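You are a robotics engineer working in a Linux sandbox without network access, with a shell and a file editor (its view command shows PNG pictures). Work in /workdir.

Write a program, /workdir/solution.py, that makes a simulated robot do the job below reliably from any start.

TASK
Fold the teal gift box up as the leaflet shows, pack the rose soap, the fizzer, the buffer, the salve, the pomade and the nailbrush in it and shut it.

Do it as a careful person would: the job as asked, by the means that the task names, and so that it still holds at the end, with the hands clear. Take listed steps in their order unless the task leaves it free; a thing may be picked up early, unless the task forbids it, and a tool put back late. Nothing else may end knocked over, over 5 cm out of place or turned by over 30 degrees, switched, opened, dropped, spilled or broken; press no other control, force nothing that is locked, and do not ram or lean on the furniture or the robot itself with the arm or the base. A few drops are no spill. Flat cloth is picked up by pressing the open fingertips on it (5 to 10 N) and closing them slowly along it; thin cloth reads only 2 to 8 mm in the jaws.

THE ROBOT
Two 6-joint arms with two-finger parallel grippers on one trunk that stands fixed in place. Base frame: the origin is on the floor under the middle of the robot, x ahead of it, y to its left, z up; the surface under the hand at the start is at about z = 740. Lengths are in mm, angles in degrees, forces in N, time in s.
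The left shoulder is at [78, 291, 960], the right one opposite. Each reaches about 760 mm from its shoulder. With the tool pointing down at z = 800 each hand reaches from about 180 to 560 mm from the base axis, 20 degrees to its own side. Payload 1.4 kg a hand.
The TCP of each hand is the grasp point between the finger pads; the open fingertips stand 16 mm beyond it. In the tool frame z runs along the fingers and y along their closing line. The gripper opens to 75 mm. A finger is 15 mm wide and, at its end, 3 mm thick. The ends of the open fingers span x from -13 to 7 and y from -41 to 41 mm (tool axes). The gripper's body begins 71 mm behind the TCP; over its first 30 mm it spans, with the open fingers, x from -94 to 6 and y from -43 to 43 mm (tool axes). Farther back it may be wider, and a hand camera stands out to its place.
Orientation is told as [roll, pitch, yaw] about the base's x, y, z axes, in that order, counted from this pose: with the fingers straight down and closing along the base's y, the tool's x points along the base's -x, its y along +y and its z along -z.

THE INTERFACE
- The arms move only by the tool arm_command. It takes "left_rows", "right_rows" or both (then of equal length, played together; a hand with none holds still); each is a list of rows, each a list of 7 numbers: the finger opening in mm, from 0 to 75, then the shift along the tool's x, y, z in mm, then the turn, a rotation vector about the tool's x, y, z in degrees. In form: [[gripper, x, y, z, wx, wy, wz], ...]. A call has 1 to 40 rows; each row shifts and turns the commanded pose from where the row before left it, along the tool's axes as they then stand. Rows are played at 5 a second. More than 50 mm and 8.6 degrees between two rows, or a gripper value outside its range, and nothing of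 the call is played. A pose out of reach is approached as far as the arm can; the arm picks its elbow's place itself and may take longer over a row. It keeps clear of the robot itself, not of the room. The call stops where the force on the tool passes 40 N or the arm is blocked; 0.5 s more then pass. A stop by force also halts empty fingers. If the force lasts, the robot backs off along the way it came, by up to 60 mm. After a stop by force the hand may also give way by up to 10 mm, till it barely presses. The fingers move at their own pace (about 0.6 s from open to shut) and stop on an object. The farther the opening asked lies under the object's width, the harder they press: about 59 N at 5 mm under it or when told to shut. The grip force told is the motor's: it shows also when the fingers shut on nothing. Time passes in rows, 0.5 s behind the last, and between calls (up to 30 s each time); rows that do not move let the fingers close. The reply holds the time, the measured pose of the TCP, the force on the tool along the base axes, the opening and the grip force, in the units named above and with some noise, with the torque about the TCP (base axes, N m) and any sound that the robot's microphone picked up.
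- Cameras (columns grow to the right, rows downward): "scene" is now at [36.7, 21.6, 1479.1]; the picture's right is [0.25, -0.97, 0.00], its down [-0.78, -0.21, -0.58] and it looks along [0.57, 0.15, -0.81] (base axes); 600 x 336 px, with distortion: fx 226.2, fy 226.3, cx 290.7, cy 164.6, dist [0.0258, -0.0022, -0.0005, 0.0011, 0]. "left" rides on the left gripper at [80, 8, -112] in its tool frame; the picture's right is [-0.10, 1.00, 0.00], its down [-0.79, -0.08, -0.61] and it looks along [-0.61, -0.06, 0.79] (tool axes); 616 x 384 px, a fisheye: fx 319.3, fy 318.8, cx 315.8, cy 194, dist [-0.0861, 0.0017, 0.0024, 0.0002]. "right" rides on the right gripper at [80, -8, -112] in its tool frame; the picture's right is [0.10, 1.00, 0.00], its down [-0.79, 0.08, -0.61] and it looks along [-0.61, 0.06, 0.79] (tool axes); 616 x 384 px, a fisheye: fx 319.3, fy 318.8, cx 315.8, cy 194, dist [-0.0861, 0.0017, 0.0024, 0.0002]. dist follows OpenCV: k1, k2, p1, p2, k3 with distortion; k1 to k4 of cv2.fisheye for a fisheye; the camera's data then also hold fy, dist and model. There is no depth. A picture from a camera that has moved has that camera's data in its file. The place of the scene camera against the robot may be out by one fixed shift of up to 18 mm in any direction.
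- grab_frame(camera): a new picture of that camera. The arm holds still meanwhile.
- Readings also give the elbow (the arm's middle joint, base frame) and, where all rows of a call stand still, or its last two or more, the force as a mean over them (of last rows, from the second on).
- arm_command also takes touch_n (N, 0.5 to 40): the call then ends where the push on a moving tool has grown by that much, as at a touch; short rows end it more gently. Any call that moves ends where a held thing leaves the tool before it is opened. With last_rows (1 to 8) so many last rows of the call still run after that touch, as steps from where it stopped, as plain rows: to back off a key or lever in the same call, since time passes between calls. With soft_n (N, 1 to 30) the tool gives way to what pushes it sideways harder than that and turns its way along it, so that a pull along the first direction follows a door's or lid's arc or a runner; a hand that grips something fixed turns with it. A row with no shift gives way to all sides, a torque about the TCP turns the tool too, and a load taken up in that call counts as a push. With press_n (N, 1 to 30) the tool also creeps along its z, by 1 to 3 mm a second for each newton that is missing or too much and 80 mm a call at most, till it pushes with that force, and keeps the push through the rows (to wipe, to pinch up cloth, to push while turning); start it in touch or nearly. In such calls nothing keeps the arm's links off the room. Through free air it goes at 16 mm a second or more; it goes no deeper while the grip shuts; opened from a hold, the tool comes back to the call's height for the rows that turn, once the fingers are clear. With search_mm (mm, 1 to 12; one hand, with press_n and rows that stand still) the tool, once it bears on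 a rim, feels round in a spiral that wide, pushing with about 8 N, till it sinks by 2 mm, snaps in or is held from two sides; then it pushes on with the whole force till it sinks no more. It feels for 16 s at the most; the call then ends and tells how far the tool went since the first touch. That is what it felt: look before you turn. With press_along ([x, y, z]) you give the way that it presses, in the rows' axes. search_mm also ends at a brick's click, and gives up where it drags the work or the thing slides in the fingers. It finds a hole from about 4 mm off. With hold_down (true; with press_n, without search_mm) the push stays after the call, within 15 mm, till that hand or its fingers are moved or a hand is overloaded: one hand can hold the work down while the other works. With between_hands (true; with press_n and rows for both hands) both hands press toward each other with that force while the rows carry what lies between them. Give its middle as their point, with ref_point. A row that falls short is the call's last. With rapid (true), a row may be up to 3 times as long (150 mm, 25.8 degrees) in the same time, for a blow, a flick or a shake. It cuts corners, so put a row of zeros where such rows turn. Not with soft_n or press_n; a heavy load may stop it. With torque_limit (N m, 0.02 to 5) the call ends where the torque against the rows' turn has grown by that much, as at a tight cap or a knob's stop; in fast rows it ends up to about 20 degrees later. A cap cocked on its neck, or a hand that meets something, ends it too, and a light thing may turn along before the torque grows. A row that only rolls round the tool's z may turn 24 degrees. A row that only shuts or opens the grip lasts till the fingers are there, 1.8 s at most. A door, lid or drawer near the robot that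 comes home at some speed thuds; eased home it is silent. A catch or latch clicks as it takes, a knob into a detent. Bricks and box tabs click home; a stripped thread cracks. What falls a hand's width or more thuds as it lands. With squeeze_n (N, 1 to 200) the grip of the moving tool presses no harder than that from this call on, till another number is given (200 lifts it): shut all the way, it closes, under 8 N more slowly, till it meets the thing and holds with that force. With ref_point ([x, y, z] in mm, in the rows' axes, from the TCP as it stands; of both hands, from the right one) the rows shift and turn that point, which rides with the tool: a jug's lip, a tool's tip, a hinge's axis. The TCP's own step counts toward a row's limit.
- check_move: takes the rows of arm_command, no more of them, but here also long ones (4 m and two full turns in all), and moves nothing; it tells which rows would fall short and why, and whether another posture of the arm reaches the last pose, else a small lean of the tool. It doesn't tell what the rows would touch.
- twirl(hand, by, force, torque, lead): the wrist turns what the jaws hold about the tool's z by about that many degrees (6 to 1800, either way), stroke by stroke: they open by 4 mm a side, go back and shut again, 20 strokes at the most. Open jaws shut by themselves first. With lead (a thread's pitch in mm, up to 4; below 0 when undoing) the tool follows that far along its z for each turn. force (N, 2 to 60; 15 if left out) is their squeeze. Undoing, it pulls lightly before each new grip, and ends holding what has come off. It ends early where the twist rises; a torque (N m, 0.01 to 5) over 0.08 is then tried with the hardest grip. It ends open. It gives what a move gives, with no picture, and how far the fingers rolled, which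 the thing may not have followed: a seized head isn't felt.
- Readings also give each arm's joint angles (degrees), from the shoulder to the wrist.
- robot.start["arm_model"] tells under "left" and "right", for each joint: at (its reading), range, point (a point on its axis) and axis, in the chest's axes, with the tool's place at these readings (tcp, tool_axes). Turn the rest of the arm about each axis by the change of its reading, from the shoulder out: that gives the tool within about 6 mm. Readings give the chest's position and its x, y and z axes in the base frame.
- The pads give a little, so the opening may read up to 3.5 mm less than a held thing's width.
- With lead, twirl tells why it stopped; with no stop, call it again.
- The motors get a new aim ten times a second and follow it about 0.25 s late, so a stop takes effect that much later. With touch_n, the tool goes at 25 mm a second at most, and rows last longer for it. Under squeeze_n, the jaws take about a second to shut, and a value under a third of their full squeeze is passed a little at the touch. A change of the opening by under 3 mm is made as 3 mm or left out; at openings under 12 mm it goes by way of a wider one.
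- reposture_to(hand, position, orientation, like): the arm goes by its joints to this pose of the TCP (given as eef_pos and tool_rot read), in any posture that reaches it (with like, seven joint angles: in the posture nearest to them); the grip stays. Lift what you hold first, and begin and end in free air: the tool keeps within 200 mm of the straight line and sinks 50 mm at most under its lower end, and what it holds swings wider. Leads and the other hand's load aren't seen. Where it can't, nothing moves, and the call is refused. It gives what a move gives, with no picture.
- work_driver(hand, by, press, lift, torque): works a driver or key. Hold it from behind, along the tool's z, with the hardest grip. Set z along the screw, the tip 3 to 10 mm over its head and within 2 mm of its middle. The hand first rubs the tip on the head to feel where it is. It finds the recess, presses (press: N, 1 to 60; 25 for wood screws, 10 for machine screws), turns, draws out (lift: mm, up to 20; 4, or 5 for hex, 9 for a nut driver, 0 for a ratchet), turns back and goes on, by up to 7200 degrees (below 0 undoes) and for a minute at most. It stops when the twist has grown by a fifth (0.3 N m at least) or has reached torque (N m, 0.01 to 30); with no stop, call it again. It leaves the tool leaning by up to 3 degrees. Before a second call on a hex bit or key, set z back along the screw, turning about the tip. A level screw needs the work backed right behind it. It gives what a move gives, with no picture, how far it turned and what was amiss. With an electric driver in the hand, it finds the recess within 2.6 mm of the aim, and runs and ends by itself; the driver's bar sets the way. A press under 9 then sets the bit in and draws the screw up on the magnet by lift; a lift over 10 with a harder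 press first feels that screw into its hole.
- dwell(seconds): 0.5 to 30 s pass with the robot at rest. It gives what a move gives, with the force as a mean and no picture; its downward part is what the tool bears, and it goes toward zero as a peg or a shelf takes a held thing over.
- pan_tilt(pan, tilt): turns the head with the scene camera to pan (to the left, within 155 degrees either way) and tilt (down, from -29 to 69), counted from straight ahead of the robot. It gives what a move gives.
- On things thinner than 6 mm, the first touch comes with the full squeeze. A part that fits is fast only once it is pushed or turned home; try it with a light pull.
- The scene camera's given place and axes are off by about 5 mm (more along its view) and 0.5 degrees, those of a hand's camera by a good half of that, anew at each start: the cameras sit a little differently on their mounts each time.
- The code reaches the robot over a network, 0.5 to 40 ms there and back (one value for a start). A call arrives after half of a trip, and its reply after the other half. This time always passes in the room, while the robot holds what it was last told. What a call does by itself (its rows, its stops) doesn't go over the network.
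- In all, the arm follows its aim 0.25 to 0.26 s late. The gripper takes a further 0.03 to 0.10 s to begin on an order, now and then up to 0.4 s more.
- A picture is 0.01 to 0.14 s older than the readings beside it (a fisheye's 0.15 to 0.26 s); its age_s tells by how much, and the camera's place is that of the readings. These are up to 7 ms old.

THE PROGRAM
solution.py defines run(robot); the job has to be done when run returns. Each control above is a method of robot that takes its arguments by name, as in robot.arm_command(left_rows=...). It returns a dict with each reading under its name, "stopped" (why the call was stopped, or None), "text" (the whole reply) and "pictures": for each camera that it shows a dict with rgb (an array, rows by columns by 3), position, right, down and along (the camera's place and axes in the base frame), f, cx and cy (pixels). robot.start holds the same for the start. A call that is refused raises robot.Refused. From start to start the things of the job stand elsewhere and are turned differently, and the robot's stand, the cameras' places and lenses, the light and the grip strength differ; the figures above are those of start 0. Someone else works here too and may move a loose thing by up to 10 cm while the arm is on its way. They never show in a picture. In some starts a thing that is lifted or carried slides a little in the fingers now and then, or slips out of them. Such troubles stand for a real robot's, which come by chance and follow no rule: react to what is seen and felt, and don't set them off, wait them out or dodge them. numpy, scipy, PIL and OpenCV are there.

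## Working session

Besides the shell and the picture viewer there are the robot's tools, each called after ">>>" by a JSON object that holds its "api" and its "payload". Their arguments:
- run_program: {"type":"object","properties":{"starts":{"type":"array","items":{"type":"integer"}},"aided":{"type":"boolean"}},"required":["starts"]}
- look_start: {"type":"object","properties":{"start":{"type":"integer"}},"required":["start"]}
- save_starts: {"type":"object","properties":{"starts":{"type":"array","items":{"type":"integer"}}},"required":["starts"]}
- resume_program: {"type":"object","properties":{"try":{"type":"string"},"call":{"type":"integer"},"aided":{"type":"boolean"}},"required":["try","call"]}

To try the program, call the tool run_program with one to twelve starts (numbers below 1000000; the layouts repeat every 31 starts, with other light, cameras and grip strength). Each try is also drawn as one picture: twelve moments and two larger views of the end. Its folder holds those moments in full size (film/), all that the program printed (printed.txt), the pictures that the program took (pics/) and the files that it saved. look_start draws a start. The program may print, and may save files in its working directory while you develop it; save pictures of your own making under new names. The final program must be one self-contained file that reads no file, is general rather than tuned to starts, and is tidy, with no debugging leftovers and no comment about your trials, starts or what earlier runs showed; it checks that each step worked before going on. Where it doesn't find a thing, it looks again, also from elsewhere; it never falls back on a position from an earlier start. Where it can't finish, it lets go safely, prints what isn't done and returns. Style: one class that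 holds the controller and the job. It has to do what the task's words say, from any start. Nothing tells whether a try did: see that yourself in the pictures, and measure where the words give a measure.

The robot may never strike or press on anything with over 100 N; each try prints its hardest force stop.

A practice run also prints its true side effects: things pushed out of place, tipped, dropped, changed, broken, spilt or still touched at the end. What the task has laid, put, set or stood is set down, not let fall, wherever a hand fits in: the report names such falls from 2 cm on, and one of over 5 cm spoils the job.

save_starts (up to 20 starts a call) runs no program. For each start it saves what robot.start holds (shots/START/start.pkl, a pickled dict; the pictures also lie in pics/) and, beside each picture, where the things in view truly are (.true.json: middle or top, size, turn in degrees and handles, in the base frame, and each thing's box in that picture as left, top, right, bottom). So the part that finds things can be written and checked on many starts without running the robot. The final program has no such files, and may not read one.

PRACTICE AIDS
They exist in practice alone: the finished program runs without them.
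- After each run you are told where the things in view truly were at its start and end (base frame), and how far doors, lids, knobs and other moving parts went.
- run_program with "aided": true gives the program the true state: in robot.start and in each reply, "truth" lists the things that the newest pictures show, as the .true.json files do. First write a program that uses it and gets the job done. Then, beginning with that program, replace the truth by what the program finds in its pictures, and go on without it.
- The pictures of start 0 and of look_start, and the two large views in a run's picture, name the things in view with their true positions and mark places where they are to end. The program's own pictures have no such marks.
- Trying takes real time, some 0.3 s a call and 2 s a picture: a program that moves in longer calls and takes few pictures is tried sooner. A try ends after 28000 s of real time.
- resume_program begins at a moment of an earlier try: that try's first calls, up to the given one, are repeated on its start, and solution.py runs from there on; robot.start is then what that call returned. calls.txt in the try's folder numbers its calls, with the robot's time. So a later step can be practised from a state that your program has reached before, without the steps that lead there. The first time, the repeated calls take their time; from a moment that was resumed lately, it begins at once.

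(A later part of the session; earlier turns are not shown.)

```bash
cd /workdir && cat src/b_motion.py
```

```text
class BoxPacker:
    """The two-arm controller and the job.  A step that cannot be done raises RuntimeError."""

    def __init__(self, robot):
        self.robot = robot
        self.reading = robot.start
        self.arms = {}
        for hand in SIDE:
            self.arms[hand] = SimpleNamespace(cal=CAL_MEAN.copy(), opening=75.0, box=None)
            self.resync(hand)
        self.head = np.eye(4)  # correction of the scene camera's given place
        self.box = np.eye(4)  # mirrored when the lid lies to the robot's right
        self.angles = dict.fromkeys(CREASES, 0.0)
        self.clicks = 0
        self.locked = {}  # angles that the tabs have fixed
        self.front_hand, self.lid_hand = "right", "left"
        self.set_share = 0.68  # share of a fold beyond its elastic range that the card keeps

    # ------------------------------------------------------------------ motion

    def joints(self, hand):
        """Joint readings, made finer by the tool's pose, less what a push bends the arm by."""
        angles = Rotation.from_euler("xyz", self.reading[hand + "_tool_rot"], degrees=True)
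        R = angles.as_matrix() @ np.diag([-1.0, 1.0, -1.0])
        fine = inverse_kinematics(hand, np.array(self.reading[hand + "_eef_pos"]), R)
        read = np.delete(self.reading[hand + "_joint angles"], 2)
        read = read if fine is None else np.clip(fine, read - 0.05, read + 0.05)
        return read - self.arms[hand].bend

    def opening(self, hand):
        return self.reading[hand + "_opening"]

    def resync(self, hand):
        """Take the measured pose as the commanded one."""
        arm = self.arms[hand]
        arm.bend, arm.doubtful = np.zeros(6), True
        arm.goal = self.joints(hand)
        arm.command = forward_kinematics(hand, arm.goal)[:2]
        arm.lead, arm.push, arm.point, arm.queue = np.zeros(6), np.zeros(3), TIP, []

    def feel_command(self, hand):
        """After a stop, find the exact command again: moving joints trail it by their friction."""
        arm = self.arms[hand]
        if arm.doubtful:
            arm.doubtful = False
            trails, goal = [], arm.goal
            for way in (1, -1):
                self.add_goal(hand, goal + (way + 1) * JOINT_FRICTION * [1, -1, 1, -1, 1, 1])
                self.play()
                trails.append(inverse_kinematics(hand, *arm.command) - self.joints(hand))
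            q = inverse_kinematics(hand, *arm.command) - np.mean(trails, 0)
            arm.command = forward_kinematics(hand, q)[:2]

    def pose(self, hand, point=TIP, q=None):
        """Where a point of the tool is, and the tool's axes."""
        p, R, _ = true_pose(hand, self.joints(hand) if q is None else q, self.arms[hand].cal)
        return p + R @ point, R

    def solve(self, hand, p, R, point=TIP):
        return true_joints(hand, p - R @ point, R, self.arms[hand].cal)

    def spheres(self, hand, q=None):
        q = self.joints(hand) if q is None else q
        return arm_spheres(hand, q, self.arms[hand].cal, self.opening(hand))

    def force(self, hand):
        """The push at the tool's working point, from how far each joint trails its command."""
        arm = self.arms[hand]
        q = self.joints(hand) + arm.bend
        p, R, places, axes = forward_kinematics(hand, q)
        levers = np.cross(axes, p + R @ arm.point - places) / 1000
        lag = np.degrees(levers) / (JOINT_STIFFNESS * JOINT_FRICTION)[:, None]
        return np.linalg.pinv(lag) @ ((inverse_kinematics(hand, *arm.command) - q) / JOINT_FRICTION)

    def add_row(self, hand):
        """Queue the command that holds the goal against friction and gives the wanted push."""
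        arm = self.arms[hand]
        p, R, places, axes = forward_kinematics(hand, arm.goal)
        torque = np.cross(axes, p + R @ arm.point - places) @ arm.push / 1000
        arm.bend = torque * JOINT_GIVE
        q = arm.goal + arm.lead + arm.bend + np.degrees(torque / JOINT_STIFFNESS)
        p, R = forward_kinematics(hand, np.clip(q, JOINT_LOW, JOINT_HIGH))[:2]
        arm.queue.append((arm.opening, p, R))

    def add_goal(self, hand, q):
        arm = self.arms[hand]
        step = q - arm.goal
        limit = np.maximum(JOINT_FRICTION, abs(arm.lead) - 0.1 * abs(step))
        arm.lead = np.clip(arm.lead + 3 * step, -limit, limit)
        arm.goal = q
        self.add_row(hand)

    def add_line(self, hand, p=None, R=None, point=None, opening=None, push=None, step=15.0):
        """Queue a straight move of a point of the tool; what is not given stays as it is."""
        arm = self.arms[hand]
        arm.point = arm.point if point is None else point
        arm.opening = arm.opening if opening is None else float(np.clip(opening, 0, 75))
        p0, R0 = self.pose(hand, arm.point, arm.goal)
        push0 = arm.push
        shift = np.zeros(3) if p is None else p - p0
        twist = np.zeros(3) if R is None else turn_vector(R0.T @ R)
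        more = np.zeros(3) if push is None else push - push0
        rows = [shift / step, twist / min(4, step / 2), more / min(4, step / 2)]
        count = int(np.linalg.norm(rows, axis=1).max()) + 1
        for t in np.arange(1, count + 1) / count:
            q = self.solve(hand, p0 + shift * t, R0 @ turn(twist * t), arm.point)
            if joint_margin(q) < -5:
                self.play()
                raise RuntimeError(f"the {hand} hand cannot reach")
            arm.push = push0 + more * t
            self.add_goal(hand, q)

    def next_rows(self, hand):
        """The rows that lead through as many of the queued poses as one call takes."""
        arm, rows = self.arms[hand], []
        while len(rows) < min(40, len(arm.queue)):
            (p, R), (opening, p1, R1) = arm.command, arm.queue[len(rows)]
            shift, twist = R.T @ (p1 - p), turn_vector(R.T @ R1)
            parts = max(1, np.linalg.norm(shift) / 48, np.linalg.norm(twist) / 8.4)
            arm.command = p + R @ shift / parts, R @ turn(twist / parts)
            if parts > 1:
                arm.queue.insert(len(rows), (opening, *arm.command))
            rows.append(np.r_[opening, shift / parts, twist / parts].tolist())
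        return rows

    def play(self, **options):
        """Send the queued moves of both arms, and check that they were carried out."""
        while any(arm.queue for arm in self.arms.values()):
            rows = {hand: self.next_rows(hand) for hand in SIDE if self.arms[hand].queue}
            done = max(map(len, rows.values()))
            for hand, own in rows.items():
                own += [[own[-1][0]] + [0.0] * 6] * (done - len(own))
            named = {hand + "_rows": own for hand, own in rows.items()}
            self.reading = self.robot.arm_command(**named, **options)
            stopped, text = self.reading["stopped"], self.reading["text"]
            self.clicks += text.count("click")
            emptied = re.search(r"stopped in row (\d+).*left the tool", text)
            if emptied:
                done = int(emptied[1]) - 1
            elif stopped or "short by" in text:
                for hand in SIDE if stopped else rows:
                    self.resync(hand)
                raise RuntimeError(stopped or "an arm fell short of its way")
            for hand, arm in self.arms.items():
                arm.queue = arm.queue[done:]
                if emptied:
                    arm.command = forward_kinematics(hand, self.joints(hand) + arm.bend)[:2]
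                    arm.doubtful = True
                    self.add_row(hand)

    def grip(self, hand, opening, squeeze=15.0):
        self.arms[hand].opening = float(np.clip(opening, 0, 75))
        self.add_row(hand)
        self.play(squeeze_n=squeeze)

    def move(self, hand, *where, squeeze=None, **how):
        self.add_line(hand, *where, **how)
        self.play(**({"squeeze_n": squeeze} if squeeze else {}))

    def wait(self, seconds=0.5):
        self.reading = self.robot.dwell(seconds=seconds)
        self.clicks += self.reading["text"].count("click")

    def settle(self, hand, tolerance=1.2):
        """Take out what friction has left between the goal and the arm."""
        arm = self.arms[hand]
        for _ in range(3):
            miss = self.pose(hand)[0] - self.pose(hand, q=arm.goal)[0]
            if np.linalg.norm(miss) < tolerance:
                break
            error = arm.goal - self.joints(hand)
            way = np.sign(error)
            lead = way * np.clip(way * arm.lead + abs(error), 0.7 * JOINT_FRICTION, 3.0)
            arm.lead = np.where(abs(error) < 0.07, arm.lead, lead)
            self.add_row(hand)
            self.play()

    def insist(self, hand, limit, tolerance=2.5):
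        """Push harder, up to a limit, until the tool is at its goal.  Tells if it got there."""
        arm = self.arms[hand]
        for last in (False, False, False, False, True):
            miss = self.pose(hand, arm.point, arm.goal)[0] - self.pose(hand, arm.point)[0]
            if last or np.linalg.norm(miss) < tolerance:
                return np.linalg.norm(miss) < tolerance
            p, R, places, axes = forward_kinematics(hand, arm.goal)
            levers = np.cross(axes, p + R @ arm.point - places)
            push = arm.push + np.linalg.solve(levers.T / JOINT_STIFFNESS @ levers, 1000 * miss)
            self.move(hand, push=push * min(1.0, limit / np.linalg.norm(push)), step=3.0)

    def headroom(self, hand, q, height):
        """How far the hand is above a height over the table, and above the robot's deck."""
        spheres = self.spheres(hand, q)[:-12]
        floor = np.where(spheres[:, 0] - spheres[:, 3] < 180, 915.0, TABLE + height)
        return (spheres[:, 2] - spheres[:, 3] - floor).min()

    def add_swing(self, hand, goal, height=60.0, opening=None):
        """Queue a move by the joints, arched so that the hand keeps its height."""
        if joint_margin(goal) < 0:
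            raise RuntimeError(f"the {hand} hand cannot reach")
        arm = self.arms[hand]
        arm.opening = arm.opening if opening is None else opening
        start = arm.goal
        count = int(abs((goal - start) / [3.0, 3.0, 4.0, 5.0, 5.0, 6.0]).max() * 1.3) + 2
        for t in np.arange(1, count) / count:
            q = start + (goal - start) * (t - 0.06 * sin(360 * t))
            for _ in range(int(2.5 * count * min(t, 1 - t))):
                if self.headroom(hand, q, height) > 0:
                    break
                q[1] -= 1.0
            self.add_goal(hand, q)
        self.add_goal(hand, goal)

    def park(self, *hands):
        for hand in hands:
            self.add_swing(hand, np.array([-45.0, 5.0, 92.0, 75.0, 90.0, 0.0]), 100.0)
        self.play()
        for hand in hands:
            self.feel_command(hand)

    def box_pose(self, box, at, along, side, offset=np.zeros(3)):
        """Room pose for a pose in the box frame; offset leads from the tip to the point meant."""
        B = box[:3, :3]
        R = tool_axes(B @ along, B @ side)
        return place(box, at), R, TIP + R.T @ B @ offset

    def add_reach(self, hand, *pose, push=None, **how):
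        """Queue a straight move in the box frame, as this hand last saw the box."""
        box = self.arms[hand].box
        push = None if push is None else box[:3, :3] @ push
        self.add_line(hand, *self.box_pose(box, *pose), push=push, **how)

    def reach(self, hand, *pose, squeeze=None, **how):
        self.add_reach(hand, *pose, **how)
        self.play(**({"squeeze_n": squeeze} if squeeze else {}))

    def hover(self, hand, *pose, height=60.0, opening=None):
        self.arms[hand].box = self.box
        self.add_swing(hand, self.solve(hand, *self.box_pose(self.box, *pose)), height, opening)
        self.play()

    def margin(self, hand, *pose):
        return joint_margin(self.solve(hand, *self.box_pose(self.box, *pose)))

    def in_box(self, hand):
        """Where the tool's working point is in the box frame."""
        arm = self.arms[hand]
        return place(np.linalg.inv(arm.box), self.pose(hand, arm.point)[0])

    def lift(self, hand, height=75.0):
        """Stop pressing and go straight up."""
        arm = self.arms[hand]
        self.add_line(hand, push=np.zeros(3))
        p = self.pose(hand, arm.point, arm.goal)[0]
        self.move(hand, np.r_[p[:2], max(p[2], TABLE + height)], step=12.0)
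```

```bash
cd /workdir && cat src/c_sight.py src/d_fold.py
```

```text
    # ------------------------------------------------------------------- sight

    def snap(self, camera):
        """Take a picture and give it the camera's calibrated place."""
        self.wait()
        picture = self.robot.grab_frame(camera=camera)["pictures"][camera]
        rgb = np.asarray(picture["rgb"], np.float32)
        r, g, b = cv2.split(cv2.GaussianBlur(rgb, (0, 0), 0.7))
        u, _, v = np.linalg.svd(np.column_stack([picture[k] for k in ("right", "down", "along")]))
        view = SimpleNamespace(
            camera=camera,
            rgb=rgb,
            teal=np.clip((np.minimum(g, b) - r - 0.3 * abs(g - b)) / (g + b + 10) / 0.22, 0, 1),
            focal=np.array([picture["f"], picture.get("fy", picture["f"])]),
            centre=np.array([picture["cx"], picture["cy"]]),
            distortion=np.array(picture.get("dist", [0.0] * 5), float),
            fisheye=picture.get("model") == "fisheye",
            mount=frame(u @ v, picture["position"]),
            arms=np.vstack([self.spheres(hand) for hand in SIDE]),
        )
        if camera in SIDE:
            view.joints = self.joints(camera)
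            p, R = forward_kinematics(camera, view.joints)[:2]
            view.mount = np.linalg.inv(frame(R, p)) @ view.mount
        T = self.camera_frame(view)
        view.axes, view.eye = T[:3, :3], T[:3, 3]
        return view

    def camera_frame(self, view, cal=None):
        if view.camera == "scene":
            return self.head @ view.mount
        cal = self.arms[view.camera].cal if cal is None else cal
        p, R, _ = true_pose(view.camera, view.joints, cal)
        return frame(R, p) @ view.mount @ frame(turn(cal[15:18]), cal[18:21])

    @staticmethod
    def laid_flat(box):
        """The nearest pose in which the box's floor lies on the table."""
        x = unit(box[:3, 0] * [1, 1, 0])
        y = np.cross(EZ, x) * np.sign(np.linalg.det(box))
        return frame(np.column_stack([x, y, EZ]), [*box[:2, 3], TABLE])

    def box_guesses(self, view, yaws):
        """Poses in which the box covers the picture's largest teal patch, the best first."""
        count, labels, stats, _ = cv2.connectedComponentsWithStats(np.uint8(view.teal > 0.5))
        pixels = np.argwhere(np.ones(labels.shape)[::4, ::4]) * 4
        rays = sight_lines(view, pixels[:, ::-1])
        spots = at_height(view, rays, TABLE)
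        near = (abs(spots[:, :2] - [420, 0]) < [330, 520]).all(1) & unhidden(view, rays)
        rays, spots, labels = rays[near], spots[near], labels[tuple(pixels[near].T)]
        if not labels.any():
            return []
        patch = labels == np.bincount(labels)[1:].argmax() + 1
        guesses = []
        for yaw in yaws:
            box = frame(turn(yaw * EZ) @ self.box[:3, :3], spots[patch].mean(0))
            for _ in range(2):
                covered = np.isfinite(cast(view.eye, rays, panel_frames(box, self.angles))).any(0)
                if covered.any():
                    box[:3, 3] += spots[patch].mean(0) - spots[covered].mean(0)
            guesses.append(((covered != patch).sum(), box))
        return [box for _, box in sorted(guesses, key=lambda guess: guess[0])]

    def find_box(self, yaws=range(-40, 41, 10)):
        """With both arms out of the way, find the box in the scene camera's picture."""
        self.park(*SIDE)
        doubt = 1.0 if np.allclose(self.head, np.eye(4)) else 0.01
        spread = np.r_[20, 20, doubt * np.array([12, 0.5, 0.5]), 8, [0.1] * len(CREASES)]
        for pan, tilt in ((0, 62), (15, 52), (-15, 52)):
            self.reading = self.robot.pan_tilt(pan=pan, tilt=tilt)
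            view = self.snap("scene")
            fits = [
                fit_box(view, box, self.angles, box[:3, 3], spread, (10, 6, 4, 2, 2))
                for box in self.box_guesses(view, yaws)[:4]
            ]
            fit = max(fits, key=lambda fit: fit.quality, default=None)
            if fit and fit.quality > 0.7:
                self.box, self.angles = self.laid_flat(fit.box), fit.angles
                self.head = self.box @ np.linalg.inv(fit.box) @ self.head
                return
        raise RuntimeError("the box cannot be found")

    @staticmethod
    def scan_crease(view, fit, name):
        """The two angles of one crease for which a picture shows most of the expected edges."""
        support = {}
        for angle in np.arange(0.0, 121.0, 4.0):
            frames = panel_frames(fit.box, {**fit.angles, name: angle})
            points, away, _, clear = outline(view, frames)
            found = find_edges(view, points, away, clear, 4)[1] if clear.any() else clear
            support[angle] = (found - 0.4) @ clear
        return sorted(support, key=support.get)[-2:]

    def look(self, hand, *changed):
        """Measure the box from a hand's camera; changed are creases that were just worked."""
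        self.feel_command(hand)
        view = self.snap(hand)
        tip = self.pose(hand)[0]
        loose = [0.3 + 0.03 * abs(self.angles[n]) * (n not in self.locked) for n in CREASES]
        loose += 15.0 * np.isin(CREASES, changed)
        loose += 6.0 * np.array([" ear" in n and PANELS[n].parent in changed for n in CREASES])
        spread = np.r_[8, 8, 2.5, 0.4, 0.4, 3, loose]
        fit = fit_box(view, self.box, self.angles, tip, spread, (30, 16, 8, 4, 3))
        for name in changed:
            for angle in self.scan_crease(view, fit, name):
                other = fit_box(view, fit.box, {**fit.angles, name: angle}, tip, spread, (6, 4, 3))
                fit = max(fit, other, key=lambda fit: fit.support)
        self.fit = fit
        if fit.quality < 0.6:
            raise RuntimeError("the box is not where it was")
        self.arms[hand].box, self.box = fit.box, self.laid_flat(fit.box)
        self.angles = {**fit.angles, **self.locked}

    def viewpoints(self, hand, count):
        """Well spread postures from which a hand's camera sees much of the flat blank."""
        random = np.random.default_rng(1)
        postures = []
        for _ in range(1500):
            heading = turn(EZ * (random.uniform(-115, 115) - 30 * SIDE[hand]))
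            R = turn([*random.uniform(-32, 32, 2), 0]) @ heading @ tool_axes(-EZ, -EX)
            target = place(self.box, [random.uniform(-70, 70), random.uniform(-110, 250), 0])
            eye = target - R @ [-0.4, 0.0, 0.92] * random.uniform(190, 300)
            tip = eye - R @ [80.0, 0.0, -128.0]
            q = self.solve(hand, tip, R)
            if tip[2] > TABLE + 55 and tip[1] * SIDE[hand] > -120 and joint_margin(q) > 5:
                x = self.spheres(hand, q)[:-12, 0]
                if x.max() < 530 and x.min() > 150 and self.headroom(hand, q, 50.0) > 5:
                    postures.append((eye[2], q))
        postures = np.array([q for _, q in sorted(postures, key=lambda entry: -entry[0])])
        chosen = list(postures[:1])
        while len(chosen) < min(count, len(postures)):
            apart = np.linalg.norm((postures[:, None] - chosen) * [1, 1, 1, 1, 1.5, 0.7], axis=2)
            chosen.append(postures[apart.min(1).argmax()])
        return chosen[:1] + sorted(chosen[1:], key=lambda q: q[5] * -np.sign(chosen[0][5]))

    def calibrate_arm(self, hand):
        """Learn the arm's and its camera's errors from pictures of the flat blank."""
        arm = self.arms[hand]
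        spread = np.r_[25, 25, 15, 4, 4, 4, [0.1] * len(CREASES)]
        sightings = []

        def misfit(cal):
            errors = [(cal - CAL_MEAN) / CAL_SPREAD]
            for view, tip, box, weight in sightings:
                moved = frame(view.axes, view.eye) @ np.linalg.inv(self.camera_frame(view, cal))
                D = moved @ self.box @ np.linalg.inv(box)
                errors.append(weight @ np.r_[place(D, tip) - tip, turn_vector(D[:3, :3])])
            return np.concatenate(errors)

        for q in self.viewpoints(hand, 12):
            self.add_swing(hand, q, opening=0.0)
            self.play()
            view, tip = self.snap(hand), self.pose(hand)[0]
            fit = fit_box(view, self.box, self.angles, tip, spread, (50, 40, 25, 12, 6, 3, 3))
            if fit.quality > 0.65:
                seen = np.linalg.inv(fit.information[:6, :6] + np.diag(spread[:6] ** -2))
                doubt = seen + np.diag([0.4] * 3 + [0.08] * 3) ** 2
                sightings.append((view, tip, fit.box, np.linalg.cholesky(np.linalg.inv(doubt)).T))
                arm.cal = least_squares(misfit, arm.cal, loss="soft_l1", f_scale=2, max_nfev=8).x
        self.park(hand)
        self.misfit = misfit(arm.cal)
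        return len(sightings) >= 8 and np.median(abs(misfit(arm.cal))) < 1.8

    def calibrate(self):
        """Find the flat blank and calibrate both arms on it."""
        self.find_box(range(0, 360, 10))
        self.box[:3, 0] *= np.sign(self.box[0, 0])
        self.lid_hand = "left" if self.box[1, 1] > 0 else "right"
        self.front_hand = OTHER[self.lid_hand]
        for hand in SIDE:
            for _ in range(3):
                before = self.box
                calibrated = self.calibrate_arm(hand)
                self.find_box()
                if calibrated and abs((self.box - before) * [200, 200, 0, 1]).max() < 2.5:
                    break
            else:
                raise RuntimeError(f"the {hand} arm cannot be calibrated")

    # ----------------------------------------------------------------- folding

    def slant(self, hand, *spots):
        """Finger and camera directions, in the box frame, for work at some spots.

        The tool leans toward its shoulder, no more than it must.
        """
        out = place(self.box, np.mean(spots, 0)) - [60.0, 300.0 * SIDE[hand], 0.0]
        out = self.box[:3, :3].T @ unit(out * [1, 1, 0])
        slants = [(out * sin(lean) - EZ * cos(lean), -out) for lean in range(0, 45, 4)]
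        spots = [spot + z * EZ for spot in spots for z in (0, 70)]
        return max(slants, key=lambda s: min(18, *(self.margin(hand, spot, *s) for spot in spots)))

    def hold(self, hand, spot, force, slant=None):
        """Press the box to the table with a fingertip."""
        spot = np.array([*spot, CARD])
        slant = slant or self.slant(hand, spot)
        self.hover(hand, spot + 75 * EZ, *slant, opening=0.0)
        self.look(hand)
        self.add_reach(hand, spot + 5 * EZ, *slant, step=10.0)
        self.reach(hand, spot, *slant, push=-force * EZ, step=2.0)

    def withdraw(self, *hands):
        for hand in hands:
            self.lift(hand)
        self.park(*hands)

    def slide_blank(self, x, y):
        """Slide the blank square to the robot, with a fingertip of each hand pressed on it."""
        spots = {self.front_hand: np.array([0.0, -25, CARD]), self.lid_hand: np.array([0.0, 190, CARD])}
        mirror = SIDE[self.lid_hand]
        goal = frame(np.diag([1.0, mirror, 1.0]), [x, y * mirror, TABLE])
        for _ in range(6):
            self.find_box()
            start = self.box
            ways = {hand: place(goal, spot) - place(start, spot) for hand, spot in spots.items()}
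            far = max(np.linalg.norm(way) for way in ways.values())
            if far < 12:
                return
            slants = {}
            for hand, spot in spots.items():
                slants[hand] = self.slant(hand, spot, spot + 1.2 * ways[hand] @ start[:3, :3])
                self.hover(hand, spot + 70 * EZ, *slants[hand], opening=0.0)
            for hand, spot in spots.items():
                self.look(hand)
                self.reach(hand, spot + 4 * EZ, *slants[hand], step=10.0)
            for hand, spot in spots.items():
                self.add_reach(hand, spot, *slants[hand], push=-7 * EZ, step=1.6)
            self.play()
            twist = turn_vector(goal[:3, :3] @ start[:3, :3].T)
            for hand, spot in spots.items():
                first = self.pose(hand, q=self.arms[hand].goal)[0] - place(start, spot)
                pull = 4 * ways[hand] / max(np.linalg.norm(ways[hand]), 15)
                self.add_line(hand, push=pull * 0.99 - 7 * EZ)
                for t in np.linspace(0, 1.15 + 7 / far, int(far / 8) + 3)[1:]:
                    box = frame(turn(twist * t) @ start[:3, :3], (start + (goal - start) * t)[:3, 3])
                    self.add_line(hand, place(box, spot) + first)
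            self.play()
            for hand in spots:
                self.add_line(hand, self.pose(hand)[0] + 3 * EZ, push=np.zeros(3))
            self.play()
            for hand in spots:
                self.lift(hand)
            self.box = goal
        raise RuntimeError("the blank does not slide into place")

    @staticmethod
    def pinch_pose(plan, roll, gap, height=0.0, back=None):
        """One fingertip stands back from a crease; the other is rolled up about it."""
        outward, tilt = plan.panel.outward, plan.twist * max(roll - 10, 0)
        across = outward * cos(roll) + EZ * sin(roll)
        along = (outward * sin(roll) - EZ * cos(roll)) * cos(tilt) + plan.side * sin(tilt)
        height += CARD / 2 + 2 * sin(roll) + 4 * abs(sin(tilt))
        anchor = plan.spot - (back or plan.back) * outward + height * EZ
        return anchor, along, plan.side, -across * gap / 2

    @staticmethod
    def pinch_gap(plan, roll, angle):
        """The opening at which such a pinch holds its panel at an angle."""
        ahead = angle - roll
        if ahead < 90:
            return plan.back * cos(roll) + plan.panel.length * cos(ahead) + CARD / 2 * sin(ahead)
        return (CARD / 2 + plan.back * sin(angle) + CARD * cos(angle)) / sin(ahead)

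    def plan_pinch(self, hand, name, goal, liked=EZ):
        """The pinch, among places along a crease, in which the hand can roll farthest."""
        panel, angle = PANELS[name], max(self.angles[name], 0.0)
        tangent = np.cross(EZ, panel.outward)
        plans = []
        for shift, side, twist in product(range(-36, 37, 18), (tangent, -tangent), (0, -0.5, 0.5)):
            for roll in range(58 if angle < LOW else 46, 9, -4):
                plan = SimpleNamespace(panel=panel, angle=angle, side=side, twist=twist, roll=roll)
                plan.spot = panel.crease + shift * tangent
                plan.back, plan.goal = 5.0, roll + angle
                if angle >= LOW:
                    back = (panel.length - 12) * sin(goal - roll) / sin(roll)
                    plan.back, plan.goal = min(back, 48.0, 68 - panel.length * cos(angle)), goal
                poses = [ABOVE, (-6, 70, 8), (10, 70, 15), (roll, 70)]
                poses.append((roll, self.pinch_gap(plan, roll, plan.goal)))
                worst = min(self.margin(hand, *self.pinch_pose(plan, *pose)) for pose in poses)
                if worst > 2:
                    plan.merit = roll + 0.1 * min(worst, 20) + 5 * side @ liked
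                    plan.merit -= 0.02 * abs(shift) + 6 * abs(twist)
                    plans.append(plan)
                    break
        if not plans:
            raise RuntimeError(f"the {name} is out of reach")
        return max(plans, key=lambda plan: plan.merit)

    def pinch(self, hand, plan, dip):
        """Pin the card at a crease with one finger and fold the panel up with the other.

        dip is how much lower than the pinning fingertip the other one is set.
        Gives the angle that the panel was folded to.
        """
        pose, gap_at = partial(self.pinch_pose, plan), partial(self.pinch_gap, plan)
        width = gap_at(0, plan.angle)
        gap, level = min(75.0, width + 10), -np.degrees(dip / width)
        above = 8 + plan.panel.length * sin(plan.angle)
        self.add_reach(hand, *pose(level, gap, above), opening=gap, step=10.0)
        self.reach(hand, *pose(level, gap, 7), step=10.0)
        self.settle(hand, 2.5)
        self.add_reach(hand, *pose(level, gap), push=-4.0 * EZ, step=1.2)
        self.reach(hand, *pose(level, gap), push=-20.0 * EZ, step=6.0)
        roll = (self.pry if plan.angle < LOW else self.bend_over)(hand, plan, level)
        held = self.opening(hand)
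        reached = min(np.arange(roll, 180.0), key=lambda angle: abs(gap_at(roll, angle) - held - 4))
        for gap in np.linspace(held, 70, 6)[1:]:
            self.add_reach(hand, *pose(roll, gap), opening=gap, push=-5.0 * EZ * (gap < 70))
        self.add_reach(hand, *pose(max(roll - 10, 10), 70, 15))
        self.reach(hand, *pose(*ABOVE), opening=75.0)
        return 0.0 if plan.angle < 15 and held < width - 20 else reached

    def pry(self, hand, plan, level):
        """Take a low panel between its crease and its edge, and roll it up."""
        pose = partial(self.pinch_pose, plan)
        plan.back = 0.0
        width = self.pinch_gap(plan, 0, plan.angle)
        self.reach(hand, *pose(level, width - 2), opening=width - 20, squeeze=24.0)
        self.wait()
        for roll in np.minimum([2, 15, 30, 45, 60], plan.roll):
            self.reach(hand, *pose(roll, self.opening(hand) + 2), step=5.0, squeeze=15.0)
            lost = plan.angle < 15 and self.opening(hand) < width - 15
            if roll == plan.roll or lost:
                return roll

    def bend_over(self, hand, plan, level):
        """Close the fingers while rolling, so that the outer one pushes a raised panel over."""
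        closing = 8.0
        for roll in np.minimum([level, 3, 8, 14, 21, 28, 35, 42] + [50] * 6, plan.roll):
            gap = self.opening(hand)
            angle = plan.goal if roll == plan.roll else min(plan.goal, roll + 78)
            asked = max(gap - closing - 10, self.pinch_gap(plan, roll, angle) - 4)
            pose = self.pinch_pose(plan, roll, max(gap - closing, asked) + 2)
            self.reach(hand, *pose, opening=asked, push=-20.0 * EZ, step=4.0, squeeze=13.0)
            closing = np.clip(gap - self.opening(hand), 0, 8)
            if roll == plan.roll and closing < 1:
                break
        return roll

    def fold(self, hand, name, rest, limit):
        """Fold a panel over, at most to limit, until it stays near the angle rest."""
        side, misses = EZ, 0
        for _ in range(12):
            angle = self.angles[name]
            goal = min(limit if angle > 50 else 125, 18 + rest / self.set_share)
            plan = self.plan_pinch(hand, name, goal, side)
            if side @ plan.side < 0.5:
                side = plan.side
                self.hover(hand, *self.pinch_pose(plan, *ABOVE), opening=75.0)
                self.look(hand, name)
                continue
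            reached = self.pinch(hand, plan, CARD + 1 + misses % 3 if angle < 8 else 1.5)
            self.angles[name] = max(angle, (reached - 18) * self.set_share)
            self.look(hand, name)
            if reached > goal - 6 and angle >= LOW:
                self.set_share = float(np.clip(self.angles[name] / (goal - 18), 0.5, 0.9))
            misses += self.angles[name] < angle + 3
            if self.angles[name] > rest - 4 or goal == limit < reached + 8:
                break
        if self.angles[name] < rest - 20:
            raise RuntimeError(f"the {name} does not stay up")

    def fold_side_walls(self):
        for name, x in (("far wall", 375), ("near wall", 410)):
            self.slide_blank(x, -40)
            self.fold(self.front_hand, name, 80, 134)
        self.park(self.front_hand)

    def fold_wings(self):
        self.slide_blank(400, -105)
        for name in ("far wing", "near wing"):
            self.fold(self.lid_hand, name, 93, 170)
        self.fold(self.lid_hand, "flap", 50, 105)
        self.park(self.lid_hand)

    def ear_pose(self, name, angle, height=0.0):
        """The fingers stand astride an ear, which is turned to an angle."""
        panel = PANELS[name]
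        wall = (self.angles[panel.parent] + 86) / 2
        T = panel_frames(np.eye(4), {**self.angles, name: angle, panel.parent: wall})[name]
        way = np.sign(panel.crease[0])
        side = way * (panel.outward * cos(max(angle, 20)) - way * EX * sin(max(angle, 20)))
        top = place(T, [144 * way, *panel.crease[1:]] + 38 * panel.outward)
        return top + height * EZ, -EZ, side, 19 * EZ - 6 * side

    def fold_ear(self, hand, name):
        """Turn an ear in between the nearly shut fingers, which spares the wall that bears it."""
        pose = partial(self.ear_pose, name)
        self.hover(hand, *pose(30, 40), opening=60.0)
        self.look(hand, name)
        for goal in (147, 152, 156):
            angle = max(self.angles[name], 0.0)
            if angle > 62:
                return
            self.add_reach(hand, *pose(angle, 25), opening=70.0)
            self.reach(hand, *pose(angle), step=8.0)
            self.settle(hand, 5.0)
            self.grip(hand, 5.0)
            for now in np.linspace(angle, goal, 16):
                self.add_reach(hand, *pose(now))
            self.play()
            for now in np.linspace(goal, 75, 8):
                self.add_reach(hand, *pose(now), opening=5.0 if now > 115 else 18.0)
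            self.reach(hand, *pose(75, 45), opening=50.0, step=8.0)
            self.angles[name] = 72.0
            self.look(hand, name)
        raise RuntimeError(f"the {name} does not stay in")

    def fold_ears(self):
        self.slide_blank(375, -10)
        for end, hand, y in (("front", self.front_hand, 200), ("back", self.lid_hand, -160)):
            self.hold(OTHER[hand], (0, y), 12.0)
            for side in ("far", "near"):
                self.fold_ear(hand, f"{side} {end} ear")
            self.withdraw(*SIDE)
```

```bash
cd /workdir && cat src/e_tray.py src/z_dev.py build.py e2.py e1.py
```

```text
    # -------------------------------------------------- front wall, back wall, lid

    @staticmethod
    def rolled(y, z, roll, gap=0.0):
        """A fingertip on the box's midline, rolled toward the lid.

        With a positive gap the finger nearer the lid is meant, with a negative one the other.
        """
        R = turn(roll * EX)
        return np.array([0.0, y, z]), R @ -EZ, -EX, R @ EY * gap / 2

    def outside(self, name, distance, clear=0.0, **angles):
        """The y and z of a point on a panel's outer face, some distance from its crease."""
        angles = {key.replace("_", " "): angle for key, angle in angles.items()}
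        T, panel = panel_frames(np.eye(4), {**self.angles, **angles})[name], PANELS[name]
        return place(T, panel.crease + distance * panel.outward - (CARD / 2 + clear) * EZ)[1:]

    def crease_inner_wall(self):
        self.fold(self.front_hand, "inner wall", 58, 165)
        self.park(self.front_hand)

    def raise_front_wall(self):
        """Lift the front wall by its crease until a finger fits under it, then push it up."""
        hand = self.front_hand

        def pose(angle, distance, roll=40, height=0):
            y, z = self.outside("front wall", distance, front_wall=angle)
            return self.rolled(y, z + height, roll, -75)

        self.hold(self.lid_hand, (-15, 30), 20.0, self.rolled(0, 0, -18)[1:3])
        self.hover(hand, *pose(0, 90, height=60), opening=75.0)
        self.look(hand, "inner wall")
        self.add_reach(hand, *pose(0, 90, height=25), step=10.0)
        self.reach(hand, *pose(0, 70, height=7), step=10.0)
        self.reach(hand, *pose(0, 66, height=2), push=-3 * EZ, step=1.5)
        self.reach(hand, *pose(0, 50, height=2), push=4 * EY - EZ, step=3.0)
        for angle in range(10, 61, 10):
            self.add_reach(hand, *pose(angle, 52), push=turn(-angle * EX) @ [0, 2, 3], step=4.0)
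        self.play()
        self.add_reach(hand, *pose(30, 75), push=0 * EZ, step=6.0)
        self.reach(hand, *pose(8, 62, 50), step=6.0)
        for angle, roll in ((12, 50), (30, 50), (45, 50), (60, 48), (75, 45), (90, 42)):
            push = turn(-angle * EX) @ EZ * (2 + angle / 30)
            self.add_reach(hand, *pose(angle, 38, roll), push=push, step=4.0)
        self.play()
        self.insist(hand, 12.0)

    def roll_in(self):
        """Press the inner wall down over the ears, which draws the sides in, and pinch it flat."""
        hand = self.front_hand
        for roll, gap in ((58, 75), (58, 55), (44, 48)):
            self.add_reach(hand, *self.rolled(-83, 40, roll, -gap), opening=gap, step=4.0)
        self.play(squeeze_n=20.0)
        for z, roll, gap, force in ((66, 34, 47, 3), (60, 24, 46, 7), (57, 12, 50, 10)):
            pose = self.rolled(-45, z, roll, gap)
            self.add_reach(hand, *pose, opening=gap, push=-force * EZ, step=3.0)
        for force in range(11, 34, 2):
            pose = self.rolled(-45, 60 - force, 0, 55)
            self.reach(hand, *pose, opening=55.0, push=-force * EZ, step=3.0)
            if self.in_box(hand)[2] < 22:
                break
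        else:
            raise RuntimeError("the inner wall does not go down")
        self.reach(hand, *self.rolled(-47, 11, 0, 55), push=-EZ, step=6.0)
        for gap in (48, 42, 36):
            self.add_reach(hand, *self.rolled(-47, 11, 0, gap), opening=gap, step=3.0)
        for gap in (30, 24, 18, 13, 9):
            self.reach(hand, *self.rolled(-83, 10, 0, -gap), opening=gap - 4, step=2.0, squeeze=35.0)
        self.grip(hand, 0.0, 45.0)
        self.wait()
        if not 6 < self.opening(hand) < 11.5:
            raise RuntimeError("the inner wall does not lie flat")

    def lock_tabs(self):
        """Press on the rim while the pinch keeps the tabs over their slots, until they click."""
        hand, presser = self.front_hand, self.lid_hand
        slant = turn(-22 * EX) @ turn(-5 * EY) @ -EZ, turn(240 * EZ) @ EX
        self.lift(presser, 90)
        self.add_reach(presser, [-50, 20, 90], *slant)
        self.reach(presser, [-64, -76, 78], *slant)
        self.reach(presser, [-64, -77, 63], *slant, step=6.0)
        self.settle(presser)
        self.reach(presser, [-64, -77, 56], *slant, push=-5 * EZ, step=1.5)
        self.clicks = 0
        for force in (15, 20, 24, 27, 30, 33, 33):
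            self.grip(hand, 13.0)
            self.grip(hand, 0.0, 8.0)
            self.reach(presser, [-64, -77, 54], *slant, push=-force * EZ, step=3.0)
            self.wait()
            if self.clicks >= 2:
                break
        else:
            raise RuntimeError("the tabs do not click home")
        self.locked = dict.fromkeys(TRAY, 89.5)
        self.angles.update(self.locked)
        self.move(presser, push=0 * EZ)
        self.reach(presser, [-60, -20, 110], *slant)
        self.grip(hand, 40.0)
        self.park(presser)
        self.lift(hand, 85)

    def take_tray(self, x, y):
        """Take the tray by its front wall and slide it to a place, square to the robot."""
        hand, arm, mirror = self.front_hand, self.arms[self.front_hand], SIDE[self.lid_hand]
        self.hover(hand, *self.rolled(-78, 85, 0), opening=45.0)
        self.look(hand)
        self.reach(hand, *self.rolled(-78, 18, 0), step=8.0)
        self.settle(hand, 2.0)
        self.grip(hand, 0.0, 25.0)
        goal = frame(np.diag([1.0, mirror, 1.0]), [x, y * mirror, TABLE])
        arm.box, self.box = goal @ np.linalg.inv(self.box) @ arm.box, goal
        self.reach(hand, *self.rolled(-78, 18, 0), step=6.0)
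        self.look(hand)

    def tuck_back_ears(self):
        """Push the back ears right in: while they stick out they jam the back wall."""
        hand = self.lid_hand
        self.move(self.front_hand, push=-15 * EZ)
        for name, way in (("far back ear", 1), ("near back ear", -1)):
            slant = np.array([0.25 + 0.25 * way, -0.3, -1]), -EX
            self.hover(hand, [48 * way, 118, 80], *slant, opening=0.0)
            self.look(hand, name)
            if self.angles[name] < 86:
                self.add_reach(hand, [48 * way, 118, 28], *slant, step=8.0)
                self.add_reach(hand, [48 * way, 80, 28], *slant, step=6.0)
                self.add_reach(hand, [58 * way, 48, 28], *slant, step=6.0)
                self.reach(hand, [85 * way, 30, 28], *slant, push=3 * way * EX, step=4.0)
                self.add_reach(hand, [55 * way, 50, 28], *slant, push=0 * EX, step=8.0)
                self.lift(hand, 85)
                self.look(hand, name)
            if self.angles[name] < 84:
                raise RuntimeError(f"the {name} does not stay in")
        self.move(self.front_hand, push=0 * EZ)

    def raise_back_wall(self):
        """Tilt the tray to get a finger under the lid, and push the back wall up with it."""
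        holder, hand = self.front_hand, self.lid_hand
        self.take_tray(390, -80)
        self.tuck_back_ears()
        self.hover(hand, *self.rolled(325, 75, -60), opening=0.0)
        self.look(hand)
        self.reach(holder, *self.rolled(-85, 19, 22), step=5.0)
        self.add_reach(hand, *self.rolled(310, 33, -60), step=10.0)
        self.reach(hand, *self.rolled(240, 33, -60), step=10.0)
        self.add_reach(hand, *self.rolled(236, 72, -60), step=5.0)
        self.reach(holder, *self.rolled(-78, 18, 0), step=5.0)
        self.move(holder, push=-12 * EZ)
        for back, lid, distance, roll, force in (
            (35, 12, 120, -60, 1),
            (48, 13, 100, -65, 1),
            (60, 8, 50, -65, 2),
            (70, 3, 10, -62, 3),
            (90, 0, 10, -58, 4),
        ):
            pose = self.rolled(*self.outside("lid", distance, 3, back_wall=back, lid=lid), roll)
            self.reach(hand, *pose, push=turn(back * EX) @ EZ * force, step=6.0)
        for distance, clear in ((20, 3), (135, 15)):
            pose = self.rolled(*self.outside("lid", distance, clear, back_wall=53, lid=0), -66)
            self.reach(hand, *pose, push=0 * EZ, step=8.0)
        self.move(holder, push=0 * EZ)
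        self.grip(holder, 40.0)
        self.lift(holder, 90)
        self.angles.update({"back wall": 54.0, "lid": 0.0})
        self.look(holder, "back wall")
        if self.angles["back wall"] < 35:
            raise RuntimeError("the back wall does not stay up")

    def shut_lid(self):
        """Bring the lid over, push its flap in behind the front wall and press it down.

        The flap is left springy, because it is its pressure on the wall that keeps the lid shut.
        """
        front, hand = self.front_hand, self.lid_hand

        def push_lid(back, lid, distance, roll, gap, force):
            y, z = self.outside("lid", distance, 1, back_wall=back, lid=lid)
            push = turn((back + lid) * EX) @ EZ * force
            self.add_reach(hand, *self.rolled(y, z, roll, -gap), opening=gap, push=push, step=5.0)

        def push_flap(lid, flap, clear, force):
            y, z = self.outside("flap", 24, clear, back_wall=90, lid=lid, flap=flap)
            self.add_reach(front, *self.rolled(y, z, 55), push=force * EY, step=4.0)

        self.hover(front, *self.rolled(-85, 85, 42, -6), opening=0.0)
        self.look(front, "back wall")
        self.reach(front, *self.rolled(-79, 60, 42, -6), step=8.0)
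        self.settle(front)
        self.reach(front, *self.rolled(-79, 52, 42, -6), push=-5 * EZ, step=1.5)
        self.reach(front, *self.rolled(-79, 52, 42, -6), push=4 * EY - 20 * EZ, step=4.0)
        for stage in (
            (54, 0, 135, -68, 0, 0),
            (72, 5, 132, -64, 0, 1),
            (90, 15, 126, -58, 0, 1),
            (91, 32, 120, -48, 0, 1),
            (91, 48, 110, -40, 0, 1.5),
        ):
            push_lid(*stage)
            self.play()
        self.move(front, push=0 * EZ)
        self.add_reach(front, *self.rolled(-125, 75, 55), step=8.0)
        self.reach(front, *self.rolled(-125, 100, 55))
        for stage in ((91, 54, 85, -38, 20, 2), (91, 60, 60, -36, 40, 3), (90, 67, 43, -35, 52, 4)):
            push_lid(*stage)
            self.play()
        self.angles.update({"back wall": 90.0, "lid": 66.0})
        self.look(front, "lid")
        lid = self.angles["lid"]
        for stage in ((lid, 50, 12, 0), (lid, 65, 3, 1), (lid, 85, 3, 3), (68, 103, 3, 5)):
            push_flap(*stage)
            self.play()
        push_flap(79, 103, 3, 5)
        push_lid(90, 79, 43, -28, 52, 6)
        self.play()
        self.reach(front, *self.rolled(-125, 95, 55), push=0 * EY, step=6.0)
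        self.look(front, "lid", "flap")
        push_lid(90, 91, 43, -18, 52, 12)
        self.play()
        self.lift(hand, 110)
        self.wait(3)
        self.look(front, "lid", "flap")
        self.wait(30)
        self.look(front, "lid", "flap")

    def steps(self):
        return [self.calibrate, self.fold_side_walls, self.fold_ears, self.crease_inner_wall, self.raise_front_wall, self.roll_in, self.lock_tabs, self.fold_wings, self.raise_back_wall, self.shut_lid]


import pickle, os, sys, time, traceback
np.set_printoptions(precision=1, suppress=True, linewidth=200)
TRUE = {'left side':'near wall','right side':'far wall','wall top':'rim','lid flap':'flap','left lid wing':'near wing','right lid wing':'far wing'}
QUIET=False
class Spy:
    def __init__(s, r, n): s.r=r; s.start=r.start; s.Refused=r.Refused; s.n=n; s.log=[]; s.seen={}; s.new={}
    def __getattr__(s, k):
        def f(**a):
            o=getattr(s.r,k)(**a); s.n+=1; s.log.append((s.n,k,a,o))
            ex=[l for l in o['text'].split('\n') if not l.startswith(('time','left_','right_','chest','head','left joints','right joints'))]
            if k=='arm_command' and 'left the tool' in o['text']: print('L',end='')
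            elif k in('arm_command','dwell') and [l for l in ex if not l.startswith('stops so far')]: print('  !!',s.n,' | '.join(ex)[:260])
            for t in o.get('truth',[]):
                n=t['name'][14:]; n=TRUE.get(n,n).replace('left','near').replace('right','far')
                if 'now' in t and abs(s.seen.get(n,0)-t['now'])>1.4: s.seen[n]=t['now']; s.new[n]='%.0f'%t['now']
                if t['name']=='teal gift box':
                    b=np.array([*t['centre'][:2],t['yaw'],t['tilt']])
                    if abs(b-s.seen.get('box',0)).max()>1.5: s.seen['box']=b; s.new['box']='%g,%g,y%g,t%g'%tuple(b)
            return o
        return f
    def news(s):
        o=' '.join(f'{k}={v}' for k,v in s.new.items()); s.new={}; return o
class Dev(BoxPacker):
    def play(s, **o):
        hs=[h for h,a in s.arms.items() if a.queue]
        try: super().play(**o)
        finally:
            f=sys._getframe(1)
            while f.f_code.co_name in('move','reach','hover','lift','settle'): f=f.f_back
            for h in hs[-1:]:
                a=s.arms[h]
                if not QUIET and a.box is not None and f.f_code.co_name not in('park','feel_command','calibrate_arm','slide_blank'):
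                    B=a.box[:3,:3].T; r=lambda v:' '.join('%.0f'%x for x in v)
                    if 'roll' in f.f_locals and f.f_code.co_name in('bend_over','pry'):
                        e=B@(s.pose(h,a.point)[0]-s.pose(h,a.point,a.goal)[0]); (f.f_locals['roll']>20 and 'reached' not in f.f_locals) and print('[%.0f g%.0f f%.0f %s]'%(f.f_locals['roll'],s.opening(h),s.reading[h+'_finger_force'],' '.join(v for k,v in s.robot.new.items() if k!='box')),end=''); s.robot.new={k:v for k,v in s.robot.new.items() if k=='box'}; continue
                    if f.f_code.co_name in('pinch','pry','bend_over','fold'): continue
                    print(' .',s.robot.n,f.f_code.co_name+('%.0f'%f.f_locals['now'] if 'now' in f.f_locals else ''),h[0],'at',r(s.in_box(h)),'e',r(B@(s.pose(h,a.point)[0]-s.pose(h,a.point,a.goal)[0])),'F',r(B@s.force(h)),'g%.0f/%.0f f%.0f'%(s.opening(h),a.opening,s.reading[h+'_finger_force']),s.robot.news())
    def look(s,h,*c):
        s.fit=None; keep(s,str(s.robot.n))
        try: return super().look(h,*c)
        finally:
            f=s.fit
            if f and (not QUIET or QUIET==1.5): print(' look',s.robot.n,h[0],'q%.2f'%f.quality,*['%s~%.0f'%(n,f.angles[n])+'(%.0f)'%s.robot.seen.get(n,0) for n in c],s.robot.news())
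    def find_box(s,*a):
        super().find_box(*a); print(' found',s.robot.n,s.box[:3,3],'yaw%.1f'%np.degrees(np.arctan2(s.box[1,0],s.box[0,0])),s.robot.news())
    def calibrate_arm(s,h):
        ok=super().calibrate_arm(h); print(' cal',h,ok,(len(s.misfit)-21)//6,'%.2f'%np.mean(s.misfit**2),s.arms[h].cal); return ok
marks={}
def keep(d,name): marks[name]=pickle.dumps({**{k:v for k,v in d.__dict__.items() if k not in('robot','fit','misfit')},'n':d.robot.n})
def restore(d,st):
    for h,a in st.pop('arms',{}).items(): d.arms[h].__dict__.update(a.__dict__)
    d.__dict__.update(st)
def run(robot):
    st=pickle.loads(STATE) if STATE else {'n':0}
    spy=Spy(robot,st.pop('n')); d=Dev(spy); restore(d,st)
    try:
        for name in STEPS or [f.__name__ for f in d.steps()]:
            print('==',name,'from call',spy.n,'t=%.0f'%d.reading['time'])
            keep(d,name)
            (d.attempt(getattr(d,name)) if hasattr(d,'attempt') and RETRY else getattr(d,name)()) if hasattr(d,name) else globals()[name](d)
        keep(d,'end'); print('== end',spy.n)
    except Exception as e:
        print('FAILED',spy.n,repr(e),[(f.name,f.lineno) for f in traceback.extract_tb(e.__traceback__)[1:]])
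    print('last',{k:(round(v) if k!='box' else v) for k,v in spy.seen.items()})
    if 'mock' not in vars(type(robot)): pickle.dump(marks,open('marks.pkl','wb')); pickle.dump((robot.start,spy.log),open('log.pkl','wb'))
"""build.py [rundir:mark|-] [steps,comma] [extra.py]  -> dev solution.py"""
import sys,glob,pickle,os
a=sys.argv[1:]+[None]*3
src=''.join(open(f).read() for f in sorted(glob.glob('src/[a-x]*.py')))+open('src/z_dev.py').read()
st=None
if a[0] and a[0]!='-':
    d,m=a[0].split(':'); d=glob.glob(f'runs/{d}*')[0]; st=pickle.load(open(d+'/marks.pkl','rb'))[m]; print('resume',os.path.basename(d),'call',pickle.loads(st)['n'])
src+=f"\nRETRY={bool(os.environ.get('RETRY'))}\nSTEPS={a[1].split(',') if a[1] and a[1]!='-' else None}\n"+(open(a[2]).read() if a[2] else '')+f"\nSTATE={st!r}\n"
open('solution.py','w').write(src)
def exp(d):
    d.locked=dict.fromkeys(TRAY,89.5); d.angles.update(d.locked); d.look('left','flap'); d.park('left')
QUIET=1.5
```

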